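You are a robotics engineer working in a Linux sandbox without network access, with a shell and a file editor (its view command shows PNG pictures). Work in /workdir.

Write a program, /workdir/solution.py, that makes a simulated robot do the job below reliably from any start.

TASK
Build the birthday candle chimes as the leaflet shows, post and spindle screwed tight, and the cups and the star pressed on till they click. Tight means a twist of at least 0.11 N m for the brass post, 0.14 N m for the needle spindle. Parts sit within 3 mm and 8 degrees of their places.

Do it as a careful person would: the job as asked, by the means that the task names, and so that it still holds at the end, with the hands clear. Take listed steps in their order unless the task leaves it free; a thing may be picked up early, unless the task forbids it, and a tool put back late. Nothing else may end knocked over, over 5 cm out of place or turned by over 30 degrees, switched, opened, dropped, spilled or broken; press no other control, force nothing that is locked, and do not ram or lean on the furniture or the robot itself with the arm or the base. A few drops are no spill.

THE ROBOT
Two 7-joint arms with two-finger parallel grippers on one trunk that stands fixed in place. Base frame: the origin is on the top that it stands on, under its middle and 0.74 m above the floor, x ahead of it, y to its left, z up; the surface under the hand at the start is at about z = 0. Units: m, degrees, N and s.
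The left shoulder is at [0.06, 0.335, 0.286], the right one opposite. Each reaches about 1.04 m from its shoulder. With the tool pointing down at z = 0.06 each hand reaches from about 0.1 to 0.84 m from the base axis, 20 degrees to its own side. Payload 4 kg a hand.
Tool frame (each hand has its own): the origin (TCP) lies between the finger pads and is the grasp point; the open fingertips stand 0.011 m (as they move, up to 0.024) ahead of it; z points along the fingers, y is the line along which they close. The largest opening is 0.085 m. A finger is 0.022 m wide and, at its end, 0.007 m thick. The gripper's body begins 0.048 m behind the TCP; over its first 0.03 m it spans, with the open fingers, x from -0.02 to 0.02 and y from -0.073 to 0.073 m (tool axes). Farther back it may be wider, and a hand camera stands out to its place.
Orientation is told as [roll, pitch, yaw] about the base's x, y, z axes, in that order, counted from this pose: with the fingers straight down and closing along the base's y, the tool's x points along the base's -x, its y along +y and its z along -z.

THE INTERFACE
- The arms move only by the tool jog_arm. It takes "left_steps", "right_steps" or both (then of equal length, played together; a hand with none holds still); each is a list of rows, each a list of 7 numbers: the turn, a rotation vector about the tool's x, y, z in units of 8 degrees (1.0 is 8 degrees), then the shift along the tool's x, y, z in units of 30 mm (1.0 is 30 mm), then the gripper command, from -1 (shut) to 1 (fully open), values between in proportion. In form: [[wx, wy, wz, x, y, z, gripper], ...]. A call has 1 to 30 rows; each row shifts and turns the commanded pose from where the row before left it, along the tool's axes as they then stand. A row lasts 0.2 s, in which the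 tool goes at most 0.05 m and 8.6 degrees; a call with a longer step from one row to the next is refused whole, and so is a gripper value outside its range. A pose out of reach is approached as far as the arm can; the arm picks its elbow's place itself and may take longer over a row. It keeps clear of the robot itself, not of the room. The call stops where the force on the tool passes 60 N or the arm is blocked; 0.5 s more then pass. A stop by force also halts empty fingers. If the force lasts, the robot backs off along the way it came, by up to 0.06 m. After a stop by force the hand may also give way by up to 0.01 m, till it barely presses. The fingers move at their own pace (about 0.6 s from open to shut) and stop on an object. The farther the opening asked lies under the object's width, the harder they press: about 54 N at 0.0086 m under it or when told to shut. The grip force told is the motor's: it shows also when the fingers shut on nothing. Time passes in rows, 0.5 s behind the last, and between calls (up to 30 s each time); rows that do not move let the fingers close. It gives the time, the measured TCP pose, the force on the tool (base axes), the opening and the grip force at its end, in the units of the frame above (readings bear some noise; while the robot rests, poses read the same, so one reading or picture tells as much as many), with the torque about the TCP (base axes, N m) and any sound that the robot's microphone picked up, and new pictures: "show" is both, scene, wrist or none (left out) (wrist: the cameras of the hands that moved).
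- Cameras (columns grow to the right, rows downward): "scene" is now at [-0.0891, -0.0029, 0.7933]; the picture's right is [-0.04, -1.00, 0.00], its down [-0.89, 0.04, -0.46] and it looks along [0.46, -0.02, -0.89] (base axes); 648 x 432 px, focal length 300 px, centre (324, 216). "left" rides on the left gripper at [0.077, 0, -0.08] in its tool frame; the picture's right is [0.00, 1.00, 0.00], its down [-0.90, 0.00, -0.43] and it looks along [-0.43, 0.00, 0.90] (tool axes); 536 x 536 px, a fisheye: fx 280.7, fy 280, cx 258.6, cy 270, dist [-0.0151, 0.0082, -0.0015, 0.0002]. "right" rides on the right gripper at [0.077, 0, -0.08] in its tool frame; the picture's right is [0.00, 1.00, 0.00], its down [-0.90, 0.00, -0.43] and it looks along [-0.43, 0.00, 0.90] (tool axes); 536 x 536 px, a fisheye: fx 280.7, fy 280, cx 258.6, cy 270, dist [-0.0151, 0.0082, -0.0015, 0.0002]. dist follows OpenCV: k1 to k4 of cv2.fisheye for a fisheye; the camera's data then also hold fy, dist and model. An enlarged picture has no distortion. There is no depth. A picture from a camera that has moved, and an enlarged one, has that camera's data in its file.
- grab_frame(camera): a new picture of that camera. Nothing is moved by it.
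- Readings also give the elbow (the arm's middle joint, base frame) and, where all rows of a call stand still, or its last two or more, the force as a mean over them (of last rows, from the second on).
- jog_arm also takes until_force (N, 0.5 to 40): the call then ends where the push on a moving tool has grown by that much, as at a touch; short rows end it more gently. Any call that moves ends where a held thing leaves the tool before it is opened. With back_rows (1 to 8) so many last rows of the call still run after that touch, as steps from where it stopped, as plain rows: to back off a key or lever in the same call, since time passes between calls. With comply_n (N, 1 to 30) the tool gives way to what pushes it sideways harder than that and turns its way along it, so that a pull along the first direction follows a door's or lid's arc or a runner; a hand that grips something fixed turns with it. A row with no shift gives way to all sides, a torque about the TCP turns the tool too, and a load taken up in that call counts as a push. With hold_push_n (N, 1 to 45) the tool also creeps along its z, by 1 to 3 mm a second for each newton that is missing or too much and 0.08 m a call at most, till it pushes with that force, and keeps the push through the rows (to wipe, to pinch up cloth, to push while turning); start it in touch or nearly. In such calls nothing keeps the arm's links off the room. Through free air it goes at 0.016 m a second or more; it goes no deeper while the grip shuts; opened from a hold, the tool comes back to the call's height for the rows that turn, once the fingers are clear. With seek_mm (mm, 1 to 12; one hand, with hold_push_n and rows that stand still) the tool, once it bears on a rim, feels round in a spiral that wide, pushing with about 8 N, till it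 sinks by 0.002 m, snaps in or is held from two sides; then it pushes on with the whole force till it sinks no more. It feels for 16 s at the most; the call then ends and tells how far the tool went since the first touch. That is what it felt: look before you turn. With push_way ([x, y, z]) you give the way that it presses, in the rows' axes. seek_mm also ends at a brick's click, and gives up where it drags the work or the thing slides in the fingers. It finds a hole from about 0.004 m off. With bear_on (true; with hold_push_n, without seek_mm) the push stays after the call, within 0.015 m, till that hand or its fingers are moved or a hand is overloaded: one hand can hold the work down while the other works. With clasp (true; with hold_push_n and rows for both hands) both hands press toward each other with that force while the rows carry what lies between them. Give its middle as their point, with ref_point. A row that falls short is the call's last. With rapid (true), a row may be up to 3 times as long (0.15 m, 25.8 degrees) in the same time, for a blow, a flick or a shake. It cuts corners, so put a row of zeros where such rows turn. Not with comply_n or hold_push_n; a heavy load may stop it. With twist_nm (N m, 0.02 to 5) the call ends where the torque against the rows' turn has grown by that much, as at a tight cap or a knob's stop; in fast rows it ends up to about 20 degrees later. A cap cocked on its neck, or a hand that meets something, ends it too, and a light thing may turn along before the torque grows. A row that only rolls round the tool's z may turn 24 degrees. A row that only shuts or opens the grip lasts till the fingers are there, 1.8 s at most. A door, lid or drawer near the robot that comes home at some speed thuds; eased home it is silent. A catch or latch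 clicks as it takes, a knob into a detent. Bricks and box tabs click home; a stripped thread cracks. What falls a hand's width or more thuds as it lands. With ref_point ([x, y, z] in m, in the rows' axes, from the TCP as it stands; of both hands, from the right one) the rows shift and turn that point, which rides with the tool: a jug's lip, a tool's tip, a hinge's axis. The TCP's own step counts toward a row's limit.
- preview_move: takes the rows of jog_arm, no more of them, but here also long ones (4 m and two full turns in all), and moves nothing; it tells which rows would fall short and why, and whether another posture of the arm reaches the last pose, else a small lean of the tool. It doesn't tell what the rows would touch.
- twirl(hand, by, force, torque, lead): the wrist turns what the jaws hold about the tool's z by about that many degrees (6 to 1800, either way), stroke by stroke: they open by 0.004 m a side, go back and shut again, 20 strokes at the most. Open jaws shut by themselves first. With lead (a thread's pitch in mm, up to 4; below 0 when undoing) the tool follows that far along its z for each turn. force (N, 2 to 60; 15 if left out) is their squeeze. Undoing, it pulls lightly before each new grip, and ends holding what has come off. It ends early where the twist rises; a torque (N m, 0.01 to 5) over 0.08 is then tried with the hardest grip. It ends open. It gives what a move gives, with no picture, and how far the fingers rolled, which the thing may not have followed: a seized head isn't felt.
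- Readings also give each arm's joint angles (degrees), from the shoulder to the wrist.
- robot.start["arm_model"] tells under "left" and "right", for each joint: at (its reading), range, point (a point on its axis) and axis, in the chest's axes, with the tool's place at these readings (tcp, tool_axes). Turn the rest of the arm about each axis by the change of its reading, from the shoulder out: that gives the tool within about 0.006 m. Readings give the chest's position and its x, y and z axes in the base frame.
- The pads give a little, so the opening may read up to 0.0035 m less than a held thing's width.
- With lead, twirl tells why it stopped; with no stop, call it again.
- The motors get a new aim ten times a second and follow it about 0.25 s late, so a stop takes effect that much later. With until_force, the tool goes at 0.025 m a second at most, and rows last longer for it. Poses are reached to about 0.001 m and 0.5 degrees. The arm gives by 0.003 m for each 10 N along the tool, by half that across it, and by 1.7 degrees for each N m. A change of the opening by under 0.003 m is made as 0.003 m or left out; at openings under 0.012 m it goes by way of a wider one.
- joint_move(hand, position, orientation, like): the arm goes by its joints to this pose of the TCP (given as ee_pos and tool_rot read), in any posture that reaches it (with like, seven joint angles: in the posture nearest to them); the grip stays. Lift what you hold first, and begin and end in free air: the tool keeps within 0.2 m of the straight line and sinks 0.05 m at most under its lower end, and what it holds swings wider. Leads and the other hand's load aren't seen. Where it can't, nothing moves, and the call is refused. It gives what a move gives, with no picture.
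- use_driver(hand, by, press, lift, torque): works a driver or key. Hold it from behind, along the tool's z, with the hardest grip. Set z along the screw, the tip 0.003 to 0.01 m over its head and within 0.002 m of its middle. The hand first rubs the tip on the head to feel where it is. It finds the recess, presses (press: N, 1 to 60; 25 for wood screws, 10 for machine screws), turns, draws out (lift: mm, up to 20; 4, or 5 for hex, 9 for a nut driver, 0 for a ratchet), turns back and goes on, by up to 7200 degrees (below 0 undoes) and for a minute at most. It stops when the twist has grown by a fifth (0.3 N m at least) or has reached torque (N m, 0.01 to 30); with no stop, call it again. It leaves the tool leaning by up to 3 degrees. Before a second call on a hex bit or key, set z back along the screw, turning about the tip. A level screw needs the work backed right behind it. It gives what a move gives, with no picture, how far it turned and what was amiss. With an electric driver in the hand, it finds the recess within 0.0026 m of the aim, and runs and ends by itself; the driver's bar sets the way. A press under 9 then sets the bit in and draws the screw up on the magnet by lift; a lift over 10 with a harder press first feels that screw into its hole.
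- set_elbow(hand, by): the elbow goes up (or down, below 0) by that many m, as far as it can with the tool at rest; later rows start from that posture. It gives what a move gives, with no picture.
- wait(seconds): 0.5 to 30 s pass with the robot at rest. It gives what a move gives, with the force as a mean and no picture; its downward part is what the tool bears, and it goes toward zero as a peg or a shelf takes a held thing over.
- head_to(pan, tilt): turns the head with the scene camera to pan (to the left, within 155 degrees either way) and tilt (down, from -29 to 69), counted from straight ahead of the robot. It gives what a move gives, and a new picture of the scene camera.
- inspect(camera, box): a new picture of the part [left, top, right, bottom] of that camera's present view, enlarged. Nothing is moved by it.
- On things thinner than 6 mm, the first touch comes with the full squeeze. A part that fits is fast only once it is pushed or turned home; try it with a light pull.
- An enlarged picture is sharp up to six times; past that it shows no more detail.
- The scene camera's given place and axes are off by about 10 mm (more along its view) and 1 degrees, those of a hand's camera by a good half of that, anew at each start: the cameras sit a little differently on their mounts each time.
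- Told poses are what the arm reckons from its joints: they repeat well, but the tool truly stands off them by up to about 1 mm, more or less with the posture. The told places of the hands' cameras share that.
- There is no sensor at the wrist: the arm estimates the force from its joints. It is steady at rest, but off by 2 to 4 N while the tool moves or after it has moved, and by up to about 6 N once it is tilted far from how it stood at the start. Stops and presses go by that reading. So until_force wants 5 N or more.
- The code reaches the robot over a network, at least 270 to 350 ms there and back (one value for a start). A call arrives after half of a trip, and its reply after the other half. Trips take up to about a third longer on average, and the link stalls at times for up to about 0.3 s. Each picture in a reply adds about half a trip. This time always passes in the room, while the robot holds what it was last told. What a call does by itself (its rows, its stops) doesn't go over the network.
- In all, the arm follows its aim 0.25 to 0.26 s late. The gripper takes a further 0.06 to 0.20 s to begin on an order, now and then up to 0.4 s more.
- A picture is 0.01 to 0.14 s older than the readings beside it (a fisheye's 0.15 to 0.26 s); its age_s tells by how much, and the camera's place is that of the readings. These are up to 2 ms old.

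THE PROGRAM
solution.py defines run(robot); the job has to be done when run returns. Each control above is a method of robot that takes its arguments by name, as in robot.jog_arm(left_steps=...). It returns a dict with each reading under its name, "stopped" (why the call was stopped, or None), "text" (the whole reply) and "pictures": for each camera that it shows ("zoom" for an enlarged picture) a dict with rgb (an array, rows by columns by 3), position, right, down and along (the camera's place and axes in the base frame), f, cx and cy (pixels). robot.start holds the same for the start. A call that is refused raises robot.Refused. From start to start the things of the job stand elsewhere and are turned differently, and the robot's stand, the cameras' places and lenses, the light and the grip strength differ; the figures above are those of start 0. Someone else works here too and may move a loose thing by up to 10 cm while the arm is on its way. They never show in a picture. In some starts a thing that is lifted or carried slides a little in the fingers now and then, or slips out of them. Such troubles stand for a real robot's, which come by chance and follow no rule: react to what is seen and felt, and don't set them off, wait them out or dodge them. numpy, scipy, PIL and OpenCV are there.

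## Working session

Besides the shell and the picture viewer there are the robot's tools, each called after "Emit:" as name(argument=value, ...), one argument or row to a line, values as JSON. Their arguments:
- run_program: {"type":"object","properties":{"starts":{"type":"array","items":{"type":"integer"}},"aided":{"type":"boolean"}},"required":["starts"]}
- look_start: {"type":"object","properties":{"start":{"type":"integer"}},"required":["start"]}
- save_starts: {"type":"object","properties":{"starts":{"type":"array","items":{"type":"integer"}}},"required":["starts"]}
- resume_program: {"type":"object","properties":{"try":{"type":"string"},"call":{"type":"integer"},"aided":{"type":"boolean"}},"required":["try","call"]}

Start 0 reads:
time: 0.0
left_ee_pos: [0.5162, 0.5178, 0.2753]
left_tool_rot: [0.0, 0.0, 0.0]
left_contact_force: [0.0, 0.0, 0.0]
left_ft_torque: [0.0, 0.0, 0.0]
left_width: 0.0852
left_finger_force: 0.1
left_joint angles: [4.0, 30.6, 44.7, 78.7, -21.4, 79.3, -139.4]
left_elbow: [0.2779, 0.322, 0.6461]
right_ee_pos: [0.3737, -0.0436, 0.3275]
right_tool_rot: [0.0, 0.0, 0.0]
right_contact_force: [0.0, 0.0, 0.0]
right_ft_torque: [0.0, 0.0, 0.0]
right_width: 0.0852
right_finger_force: 0.0
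right_joint angles: [37.4, 16.1, -6.5, 83.8, 1.9, 80.2, 136.0]
right_elbow: [0.1549, -0.264, 0.69]
chest position: [-0.0001, -0.0001, 0.2856]
chest axes: [[1.0, 0.0, 0.0], [0.0, 1.0, 0.0], [0.0, 0.0, 1.0]]
head pan, tilt: [-2.3, 62.3]
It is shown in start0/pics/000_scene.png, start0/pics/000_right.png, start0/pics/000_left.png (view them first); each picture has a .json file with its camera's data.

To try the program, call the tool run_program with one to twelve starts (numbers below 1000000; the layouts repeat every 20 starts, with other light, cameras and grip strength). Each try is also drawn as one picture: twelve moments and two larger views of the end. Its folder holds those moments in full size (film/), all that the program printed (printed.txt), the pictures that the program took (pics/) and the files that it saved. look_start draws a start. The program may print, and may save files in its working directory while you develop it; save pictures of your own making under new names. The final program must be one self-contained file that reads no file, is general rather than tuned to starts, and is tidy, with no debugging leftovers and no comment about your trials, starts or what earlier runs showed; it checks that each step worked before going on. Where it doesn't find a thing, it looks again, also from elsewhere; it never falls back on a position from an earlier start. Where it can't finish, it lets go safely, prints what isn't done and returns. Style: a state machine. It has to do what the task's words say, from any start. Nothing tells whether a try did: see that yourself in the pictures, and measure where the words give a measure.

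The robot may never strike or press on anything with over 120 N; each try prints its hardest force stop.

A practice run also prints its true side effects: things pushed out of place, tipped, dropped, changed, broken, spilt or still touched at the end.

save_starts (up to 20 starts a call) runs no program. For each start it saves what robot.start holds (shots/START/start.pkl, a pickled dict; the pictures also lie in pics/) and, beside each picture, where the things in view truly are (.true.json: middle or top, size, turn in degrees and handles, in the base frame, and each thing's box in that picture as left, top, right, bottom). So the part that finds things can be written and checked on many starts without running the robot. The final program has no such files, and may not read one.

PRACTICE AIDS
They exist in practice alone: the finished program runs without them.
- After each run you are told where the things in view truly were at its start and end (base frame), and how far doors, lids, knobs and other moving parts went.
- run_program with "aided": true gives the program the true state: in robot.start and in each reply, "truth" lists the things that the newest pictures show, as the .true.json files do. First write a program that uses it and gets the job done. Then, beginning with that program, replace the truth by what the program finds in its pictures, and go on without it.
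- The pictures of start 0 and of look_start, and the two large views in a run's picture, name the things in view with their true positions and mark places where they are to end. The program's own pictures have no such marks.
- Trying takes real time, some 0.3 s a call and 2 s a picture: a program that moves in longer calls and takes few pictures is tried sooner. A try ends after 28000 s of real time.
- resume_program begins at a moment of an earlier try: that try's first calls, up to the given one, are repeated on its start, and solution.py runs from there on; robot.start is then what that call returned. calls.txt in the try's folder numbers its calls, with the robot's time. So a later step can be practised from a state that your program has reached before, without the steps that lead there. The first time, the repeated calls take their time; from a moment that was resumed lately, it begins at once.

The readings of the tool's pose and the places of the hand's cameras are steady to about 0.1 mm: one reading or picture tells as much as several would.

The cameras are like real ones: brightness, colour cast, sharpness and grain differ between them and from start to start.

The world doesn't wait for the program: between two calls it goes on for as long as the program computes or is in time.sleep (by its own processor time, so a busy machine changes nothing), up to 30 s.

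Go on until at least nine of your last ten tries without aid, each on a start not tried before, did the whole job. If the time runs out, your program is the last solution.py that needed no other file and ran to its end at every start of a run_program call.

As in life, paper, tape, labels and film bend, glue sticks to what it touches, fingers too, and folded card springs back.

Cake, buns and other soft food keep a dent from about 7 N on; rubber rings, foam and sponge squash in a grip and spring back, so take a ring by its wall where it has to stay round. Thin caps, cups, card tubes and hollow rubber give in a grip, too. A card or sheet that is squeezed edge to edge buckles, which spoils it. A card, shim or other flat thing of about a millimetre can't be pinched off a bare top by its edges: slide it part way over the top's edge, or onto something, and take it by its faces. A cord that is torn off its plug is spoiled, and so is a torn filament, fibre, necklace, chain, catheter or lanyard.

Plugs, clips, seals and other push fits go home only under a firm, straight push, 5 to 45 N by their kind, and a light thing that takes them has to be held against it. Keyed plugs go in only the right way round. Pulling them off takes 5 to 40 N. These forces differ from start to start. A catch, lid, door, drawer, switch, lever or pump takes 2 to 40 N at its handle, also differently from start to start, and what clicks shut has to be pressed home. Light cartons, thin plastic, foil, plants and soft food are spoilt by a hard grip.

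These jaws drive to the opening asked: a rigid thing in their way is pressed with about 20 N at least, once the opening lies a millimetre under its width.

```bash
cd /workdir; ls -laR . | head -50; cat start0/pics/*.json; nproc; free -g; python3 -V
```

```text
.:
total 16
drwxr-xr-x  4 agent agent 4096 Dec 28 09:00 .
drwxr-xr-x 22 root  root  4096 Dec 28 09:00 ..
drwxr-xr-x  2 agent agent 4096 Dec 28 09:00 pics
drwxr-xr-x  3 agent agent 4096 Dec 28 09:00 start0

./pics:
total 8
drwxr-xr-x 2 agent agent 4096 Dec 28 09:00 .
drwxr-xr-x 4 agent agent 4096 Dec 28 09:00 ..

./start0:
total 12
drwxr-xr-x 3 agent agent 4096 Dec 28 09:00 .
drwxr-xr-x 4 agent agent 4096 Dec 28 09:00 ..
drwxr-xr-x 2 agent agent 4096 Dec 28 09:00 pics

./start0/pics:
total 1284
drwxr-xr-x 2 agent agent   4096 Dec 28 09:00 .
drwxr-xr-x 3 agent agent   4096 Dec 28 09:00 ..
-rw-r--r-- 1 agent agent    272 Jan  1  1970 000_left.json
-rw-r--r-- 1 agent agent 376165 Jan  1  1970 000_left.png
-rw-r--r-- 1 agent agent    274 Jan  1  1970 000_right.json
-rw-r--r-- 1 agent agent 444070 Jan  1  1970 000_right.png
-rw-r--r-- 1 agent agent    200 Jan  1  1970 000_scene.json
-rw-r--r-- 1 agent agent 468965 Jan  1  1970 000_scene.png
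{"position": [0.4401, 0.5192, 0.3557], "right": [0.0008, 1.0, 0.0006], "down": [0.9029, -0.0009, 0.4298], "along": [0.4298, 0.0002, -0.9029], "f": 280.7, "cx": 258.6, "cy": 270.0, "fy": 280.0, "dist": [-0.0151, 0.0082, -0.0015, 0.0002], "model": "fisheye", "age_s": 0.166}{"position": [0.2964, -0.0439, 0.4078], "right": [0.0015, 1.0, 0.0004], "down": [0.9025, -0.0015, 0.4307], "along": [0.4307, -0.0003, -0.9025], "f": 280.7, "cx": 258.6, "cy": 270.0, "fy": 280.0, "dist": [-0.0151, 0.0082, -0.0015, 0.0002], "model": "fisheye", "age_s": 0.182}{"position": [-0.0891, -0.0029, 0.7933], "right": [-0.0404, -0.9992, 0.0], "down": [-0.885, 0.0358, -0.4642], "along": [0.4638, -0.0188, -0.8857], "f": 300.5, "cx": 324.0, "cy": 216.0, "age_s": 0.031}2
               total        used        free      shared  buff/cache   available
Mem:               3           0           3           0           0           3
Swap:              0           0           0
Python 3.13.15
```

View /workdir/start0/pics/000_scene.png

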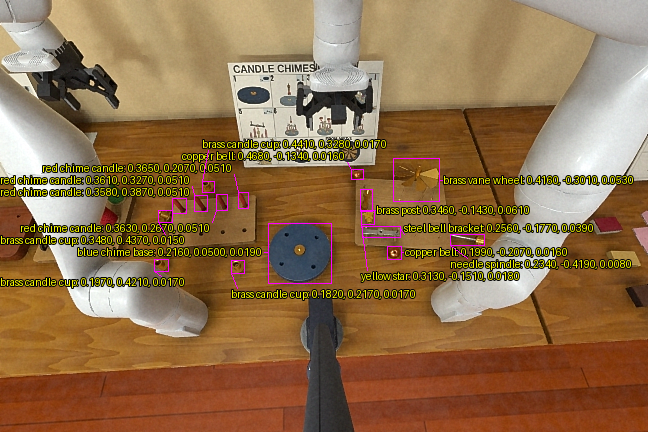

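View /workdir/start0/pics/000_right.png

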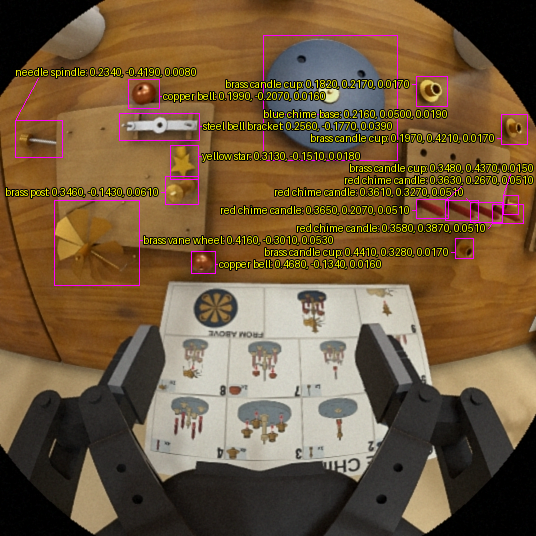

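View /workdir/start0/pics/000_left.png

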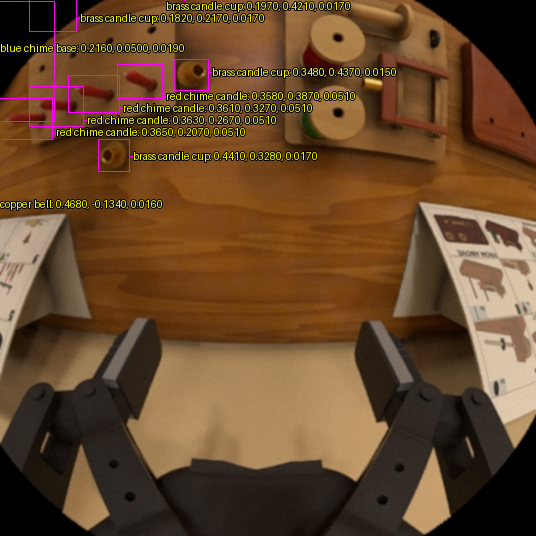

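Emit:
save_starts(
  starts=[0,1,2,3,4,5,6,7,8,9,10,11,12,13,14,15,16,17,18,19],
)

```text
shots/0: start.pkl, pics/000_scene.true.json, pics/000_right.true.json, pics/000_left.true.json
shots/1: start.pkl, pics/000_scene.true.json, pics/000_right.true.json, pics/000_left.true.json
shots/2: start.pkl, pics/000_scene.true.json, pics/000_right.true.json, pics/000_left.true.json
shots/3: start.pkl, pics/000_scene.true.json, pics/000_right.true.json, pics/000_left.true.json
shots/4: start.pkl, pics/000_scene.true.json, pics/000_right.true.json, pics/000_left.true.json
shots/5: start.pkl, pics/000_scene.true.json, pics/000_right.true.json, pics/000_left.true.json
shots/6: start.pkl, pics/000_scene.true.json, pics/000_right.true.json, pics/000_left.true.json
shots/7: start.pkl, pics/000_scene.true.json, pics/000_right.true.json, pics/000_left.true.json
shots/8: start.pkl, pics/000_scene.true.json, pics/000_right.true.json, pics/000_left.true.json
shots/9: start.pkl, pics/000_scene.true.json, pics/000_right.true.json, pics/000_left.true.json
shots/10: start.pkl, pics/000_scene.true.json, pics/000_right.true.json, pics/000_left.true.json
shots/11: start.pkl, pics/000_scene.true.json, pics/000_right.true.json, pics/000_left.true.json
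shots/12: start.pkl, pics/000_scene.true.json, pics/000_right.true.json, pics/000_left.true.json
shots/13: start.pkl, pics/000_scene.true.json, pics/000_right.true.json, pics/000_left.true.json
shots/14: start.pkl, pics/000_scene.true.json, pics/000_right.true.json, pics/000_left.true.json
shots/15: start.pkl, pics/000_scene.true.json, pics/000_right.true.json, pics/000_left.true.json
shots/16: start.pkl, pics/000_scene.true.json, pics/000_right.true.json, pics/000_left.true.json
shots/17: start.pkl, pics/000_scene.true.json, pics/000_right.true.json, pics/000_left.true.json
shots/18: start.pkl, pics/000_scene.true.json, pics/000_right.true.json, pics/000_left.true.json
shots/19: start.pkl, pics/000_scene.true.json, pics/000_right.true.json, pics/000_left.true.json
```

Emit:
look_start(
  start=1,
)

```text
time: 0.0
left_ee_pos: [0.5349, 0.0954, 0.2666]
left_tool_rot: [0.0, 0.0, 0.1]
left_contact_force: [0.0, 0.0, 0.0]
left_ft_torque: [0.0, 0.0, 0.0]
left_width: 0.0851
left_finger_force: 0.0
left_joint angles: [11.5, 34.8, -27.5, 69.5, 15.5, 79.3, 142.3]
left_elbow: [0.2939, 0.289, 0.633]
right_ee_pos: [0.4702, -0.2716, 0.3429]
right_tool_rot: [0.2, 0.0, -0.1]
right_contact_force: [0.0, 0.0, 0.0]
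right_ft_torque: [0.0, 0.0, 0.0]
right_width: 0.0851
right_finger_force: 0.0
right_joint angles: [-38.2, 34.8, -82.8, 81.9, 34.4, 92.4, 138.6]
right_elbow: [0.2379, -0.484, 0.635]
chest position: [-0.0001, 0.0001, 0.2858]
chest axes: [[1.0, 0.0, 0.0], [0.0, 1.0, 0.0], [0.0, 0.0, 1.0]]
head pan, tilt: [-17.1, 57.6]
pictures: runs/002_start1/pics/000_scene.png, runs/002_start1/pics/000_right.png, runs/002_start1/pics/000_left.png
```

```bash
cd /workdir; cat shots/0/pics/000_scene.true.json; echo; python3 -c "
import pickle
d=pickle.load(open('shots/0/start.pkl','rb'))
for k,v in d.items():
    if k=='pictures':
        for c,p in v.items(): print(c,{a:(b.shape if a=='rgb' else b) for a,b in p.items()})
    else: print(k,v)
"; ls shots/0/pics; pip list 2>/dev/null
```

```text
{"time_s": 0.0, "things": [{"name": "blue chime base", "centre": [0.216, 0.05, 0.019], "size": [0.17, 0.17, 0.038], "yaw": 171.0, "tilt": 0, "foot_top_z": [0.0, 0.038], "box": [268, 223, 331, 283]}, {"name": "red chime candle", "centre": [0.358, 0.387, 0.051], "size": [0.013, 0.013, 0.09], "yaw": -88.0, "tilt": 0, "foot_top_z": [0.006, 0.096], "box": [172, 198, 186, 213]}, {"name": "red chime candle", "centre": [0.361, 0.327, 0.051], "size": [0.013, 0.013, 0.09], "yaw": -88.0, "tilt": 0, "foot_top_z": [0.006, 0.096], "box": [194, 195, 207, 211]}, {"name": "red chime candle", "centre": [0.363, 0.267, 0.051], "size": [0.013, 0.013, 0.09], "yaw": -88.0, "tilt": 0, "foot_top_z": [0.006, 0.096], "box": [216, 194, 227, 210]}, {"name": "red chime candle", "centre": [0.365, 0.207, 0.051], "size": [0.013, 0.013, 0.09], "yaw": -88.0, "tilt": 0, "foot_top_z": [0.006, 0.096], "box": [238, 192, 248, 208]}, {"name": "steel bell bracket", "centre": [0.256, -0.177, 0.039], "size": [0.104, 0.022, 0.034], "yaw": -97.0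, "tilt": 0, "foot_top_z": [0.022, 0.056], "box": [362, 226, 400, 237]}, {"name": "copper bell", "centre": [0.468, -0.134, 0.016], "size": [0.036, 0.036, 0.02], "yaw": 99.0, "tilt": 23, "foot_top_z": [0.0, 0.033], "box": [351, 169, 363, 179]}, {"name": "copper bell", "centre": [0.199, -0.207, 0.016], "size": [0.036, 0.036, 0.02], "yaw": 64.0, "tilt": 21, "foot_top_z": [-0.002, 0.034], "box": [387, 246, 401, 259]}, {"name": "brass vane wheel", "centre": [0.416, -0.301, 0.053], "size": [0.128, 0.128, 0.094], "yaw": -91.0, "tilt": 7, "foot_top_z": [-0.002, 0.107], "box": [393, 158, 439, 201]}, {"name": "brass candle cup", "centre": [0.197, 0.421, 0.017], "size": [0.036, 0.036, 0.033], "yaw": 106.0, "tilt": 0, "foot_top_z": [0.0, 0.033], "box": [154, 259, 168, 271]}, {"name": "brass candle cup", "centre": [0.348, 0.437, 0.015], "size": [0.036, 0.036, 0.033], "yaw": -27.0, "tilt": 41, "foot_top_z": [-0.014, 0.044], "box": [158, 210, 172, 222]}, {"name": "brass candle cup", "centre": [0.182, 0.217, 0.017], "size": [0.036, 0.036, 0.033], "yaw": 95.0, "tilt": 0, "foot_top_z": [0.0, 0.033], "box": [231, 260, 244, 273]}, {"name": "brass candle cup", "centre": [0.441, 0.328, 0.017], "size": [0.036, 0.036, 0.033], "yaw": -118.0, "tilt": 0, "foot_top_z": [0.0, 0.033], "box": [202, 181, 214, 192]}, {"name": "brass post", "centre": [0.346, -0.143, 0.061], "size": [0.022, 0.022, 0.097], "yaw": -97.0, "tilt": 0, "foot_top_z": [0.012, 0.109], "box": [360, 189, 372, 211]}, {"name": "needle spindle", "centre": [0.234, -0.419, 0.008], "size": [0.022, 0.022, 0.088], "yaw": 11.0, "tilt": 97, "foot_top_z": [-0.01, 0.026], "box": [450, 234, 484, 245]}, {"name": "yellow star", "centre": [0.313, -0.151, 0.018], "size": [0.038, 0.014, 0.048], "yaw": 92.0, "tilt": 97, "foot_top_z": [0.006, 0.029], "box":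 [361, 210, 374, 224]}]}
stopped None
text time: 0.0
left_ee_pos: [0.5162, 0.5178, 0.2753]
left_tool_rot: [0.0, 0.0, 0.0]
left_contact_force: [0.0, 0.0, 0.0]
left_ft_torque: [0.0, 0.0, 0.0]
left_width: 0.0852
left_finger_force: 0.1
left_joint angles: [4.0, 30.6, 44.7, 78.7, -21.4, 79.3, -139.4]
left_elbow: [0.2779, 0.322, 0.6461]
right_ee_pos: [0.3737, -0.0436, 0.3275]
right_tool_rot: [0.0, 0.0, 0.0]
right_contact_force: [0.0, 0.0, 0.0]
right_ft_torque: [0.0, 0.0, 0.0]
right_width: 0.0852
right_finger_force: 0.0
right_joint angles: [37.4, 16.1, -6.5, 83.8, 1.9, 80.2, 136.0]
right_elbow: [0.1549, -0.264, 0.69]
chest position: [-0.0001, -0.0001, 0.2856]
chest axes: [[1.0, 0.0, 0.0], [0.0, 1.0, 0.0], [0.0, 0.0, 1.0]]
head pan, tilt: [-2.3, 62.3]
time 0.0
left_ee_pos [0.5162, 0.5178, 0.2753]
left_tool_rot [0.0, 0.0, 0.0]
left_contact_force [0.0, 0.0, 0.0]
left_ft_torque [0.0, 0.0, 0.0]
left_width 0.0852
left_finger_force 0.1
left_joint angles [4.0, 30.6, 44.7, 78.7, -21.4, 79.3, -139.4]
left_elbow [0.2779, 0.322, 0.6461]
right_ee_pos [0.3737, -0.0436, 0.3275]
right_tool_rot [0.0, 0.0, 0.0]
right_contact_force [0.0, 0.0, 0.0]
right_ft_torque [0.0, 0.0, 0.0]
right_width 0.0852
right_finger_force 0.0
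right_joint angles [37.4, 16.1, -6.5, 83.8, 1.9, 80.2, 136.0]
right_elbow [0.1549, -0.264, 0.69]
chest position [-0.0001, -0.0001, 0.2856]
chest axes [[1.0, 0.0, 0.0], [0.0, 1.0, 0.0], [0.0, 0.0, 1.0]]
head pan, tilt [-2.3, 62.3]
scene {'position': array([-0.0891, -0.0029,  0.7933]), 'right': array([-0.0404, -0.9992,  0.    ]), 'down': array([-0.885 ,  0.0358, -0.4642]), 'along': array([ 0.4638, -0.0188, -0.8857]), 'f': 300.5, 'cx': 324.0, 'cy': 216.0, 'age_s': 0.031, 'rgb': (432, 648, 3)}
right {'position': array([ 0.2964, -0.0439,  0.4078]), 'right': array([1.5e-03, 1.0e+00, 4.0e-04]), 'down': array([ 0.9025, -0.0015,  0.4307]), 'along': array([ 4.307e-01, -3.000e-04, -9.025e-01]), 'f': 280.7, 'cx': 258.6, 'cy': 270.0, 'fy': 280.0, 'dist': array([-0.0151,  0.0082, -0.0015,  0.0002]), 'model': 'fisheye', 'age_s': 0.182, 'rgb': (536, 536, 3)}
left {'position': array([0.4401, 0.5192, 0.3557]), 'right': array([8.e-04, 1.e+00, 6.e-04]), 'down': array([ 9.029e-01, -9.000e-04,  4.298e-01]), 'along': array([ 4.298e-01,  2.000e-04, -9.029e-01]), 'f': 280.7, 'cx': 258.6, 'cy': 270.0, 'fy': 280.0, 'dist': array([-0.0151,  0.0082, -0.0015,  0.0002]), 'model': 'fisheye', 'age_s': 0.166, 'rgb': (536, 536, 3)}
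arm_model {'left': {'at': [4.03, 30.62, 44.74, 78.69, -21.38, 79.29, -139.41], 'range': [[-175.0, 175.0], [-126.0, 126.0], [-175.0, 175.0], [2.0, 145.0], [-175.0, 175.0], [-117.0, 117.0], [-175.0, 175.0]], 'point': [[0.06, 0.33, -0.1283], [0.0604, 0.3354, 0.0], [0.1677, 0.3342, 0.1811], [0.2781, 0.3219, 0.3599], [0.4371, 0.4504, 0.3188], [0.5163, 0.518, 0.2991], [0.5163, 0.5179, 0.1317]], 'axis': [[0.0, 0.0, -1.0], [0.0702, 0.9975, 0.0], [0.508, -0.0358, 0.8606], [-0.5544, 0.7511, 0.3585], [0.746, 0.6394, -0.186], [-0.6508, 0.7593, 0.0002], [-0.0003, 0.0001, -1.0]], 'slides': [False, False, False, False, False, False, False], 'tcp': [0.5163, 0.5179, -0.0104], 'tool_axes': [[-1.0, -0.0001, 0.0003], [-0.0001, 1.0, 0.0001], [-0.0003, 0.0001, -1.0]]}, 'right': {'at': [37.43, 16.11, -6.51, 83.81, 1.86, 80.17, 135.96], 'range': [[-175.0, 175.0], [-126.0, 126.0], [-175.0, 175.0], [2.0, 145.0], [-175.0, 175.0], [-117.0, 117.0], [-175.0, 175.0]], 'point': [[0.06, -0.33, -0.1283], [0.0633, -0.3343, 0.0], [0.1135, -0.3039, 0.2022], [0.1554, -0.2638, 0.4045], [0.2988, -0.1165, 0.3691], [0.3737, -0.0438, 0.3511], [0.3737, -0.0437, 0.1836]], 'axis': [[0.0, 0.0, 1.0], [-0.6078, 0.7941, 0.0], [-0.2203, -0.1686, -0.9607], [-0.6904, 0.7227, 0.0315], [-0.7088, -0.6845, 0.1705], [-0.6948, 0.7193, -0.0004], [-0.0005, 0.0001, 1.0]], 'slides': [False, False, False, False, False, False, False], 'tcp': [0.3738, -0.0438, 0.0416], 'tool_axes': [[-1.0, 0.0006, -0.0005], [0.0006, 1.0, -0.0001], [0.0005, -0.0001, -1.0]]}}
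000_left.json
000_left.png
000_left.true.json
000_right.json
000_right.png
000_right.true.json
000_scene.json
000_scene.png
000_scene.true.json
```

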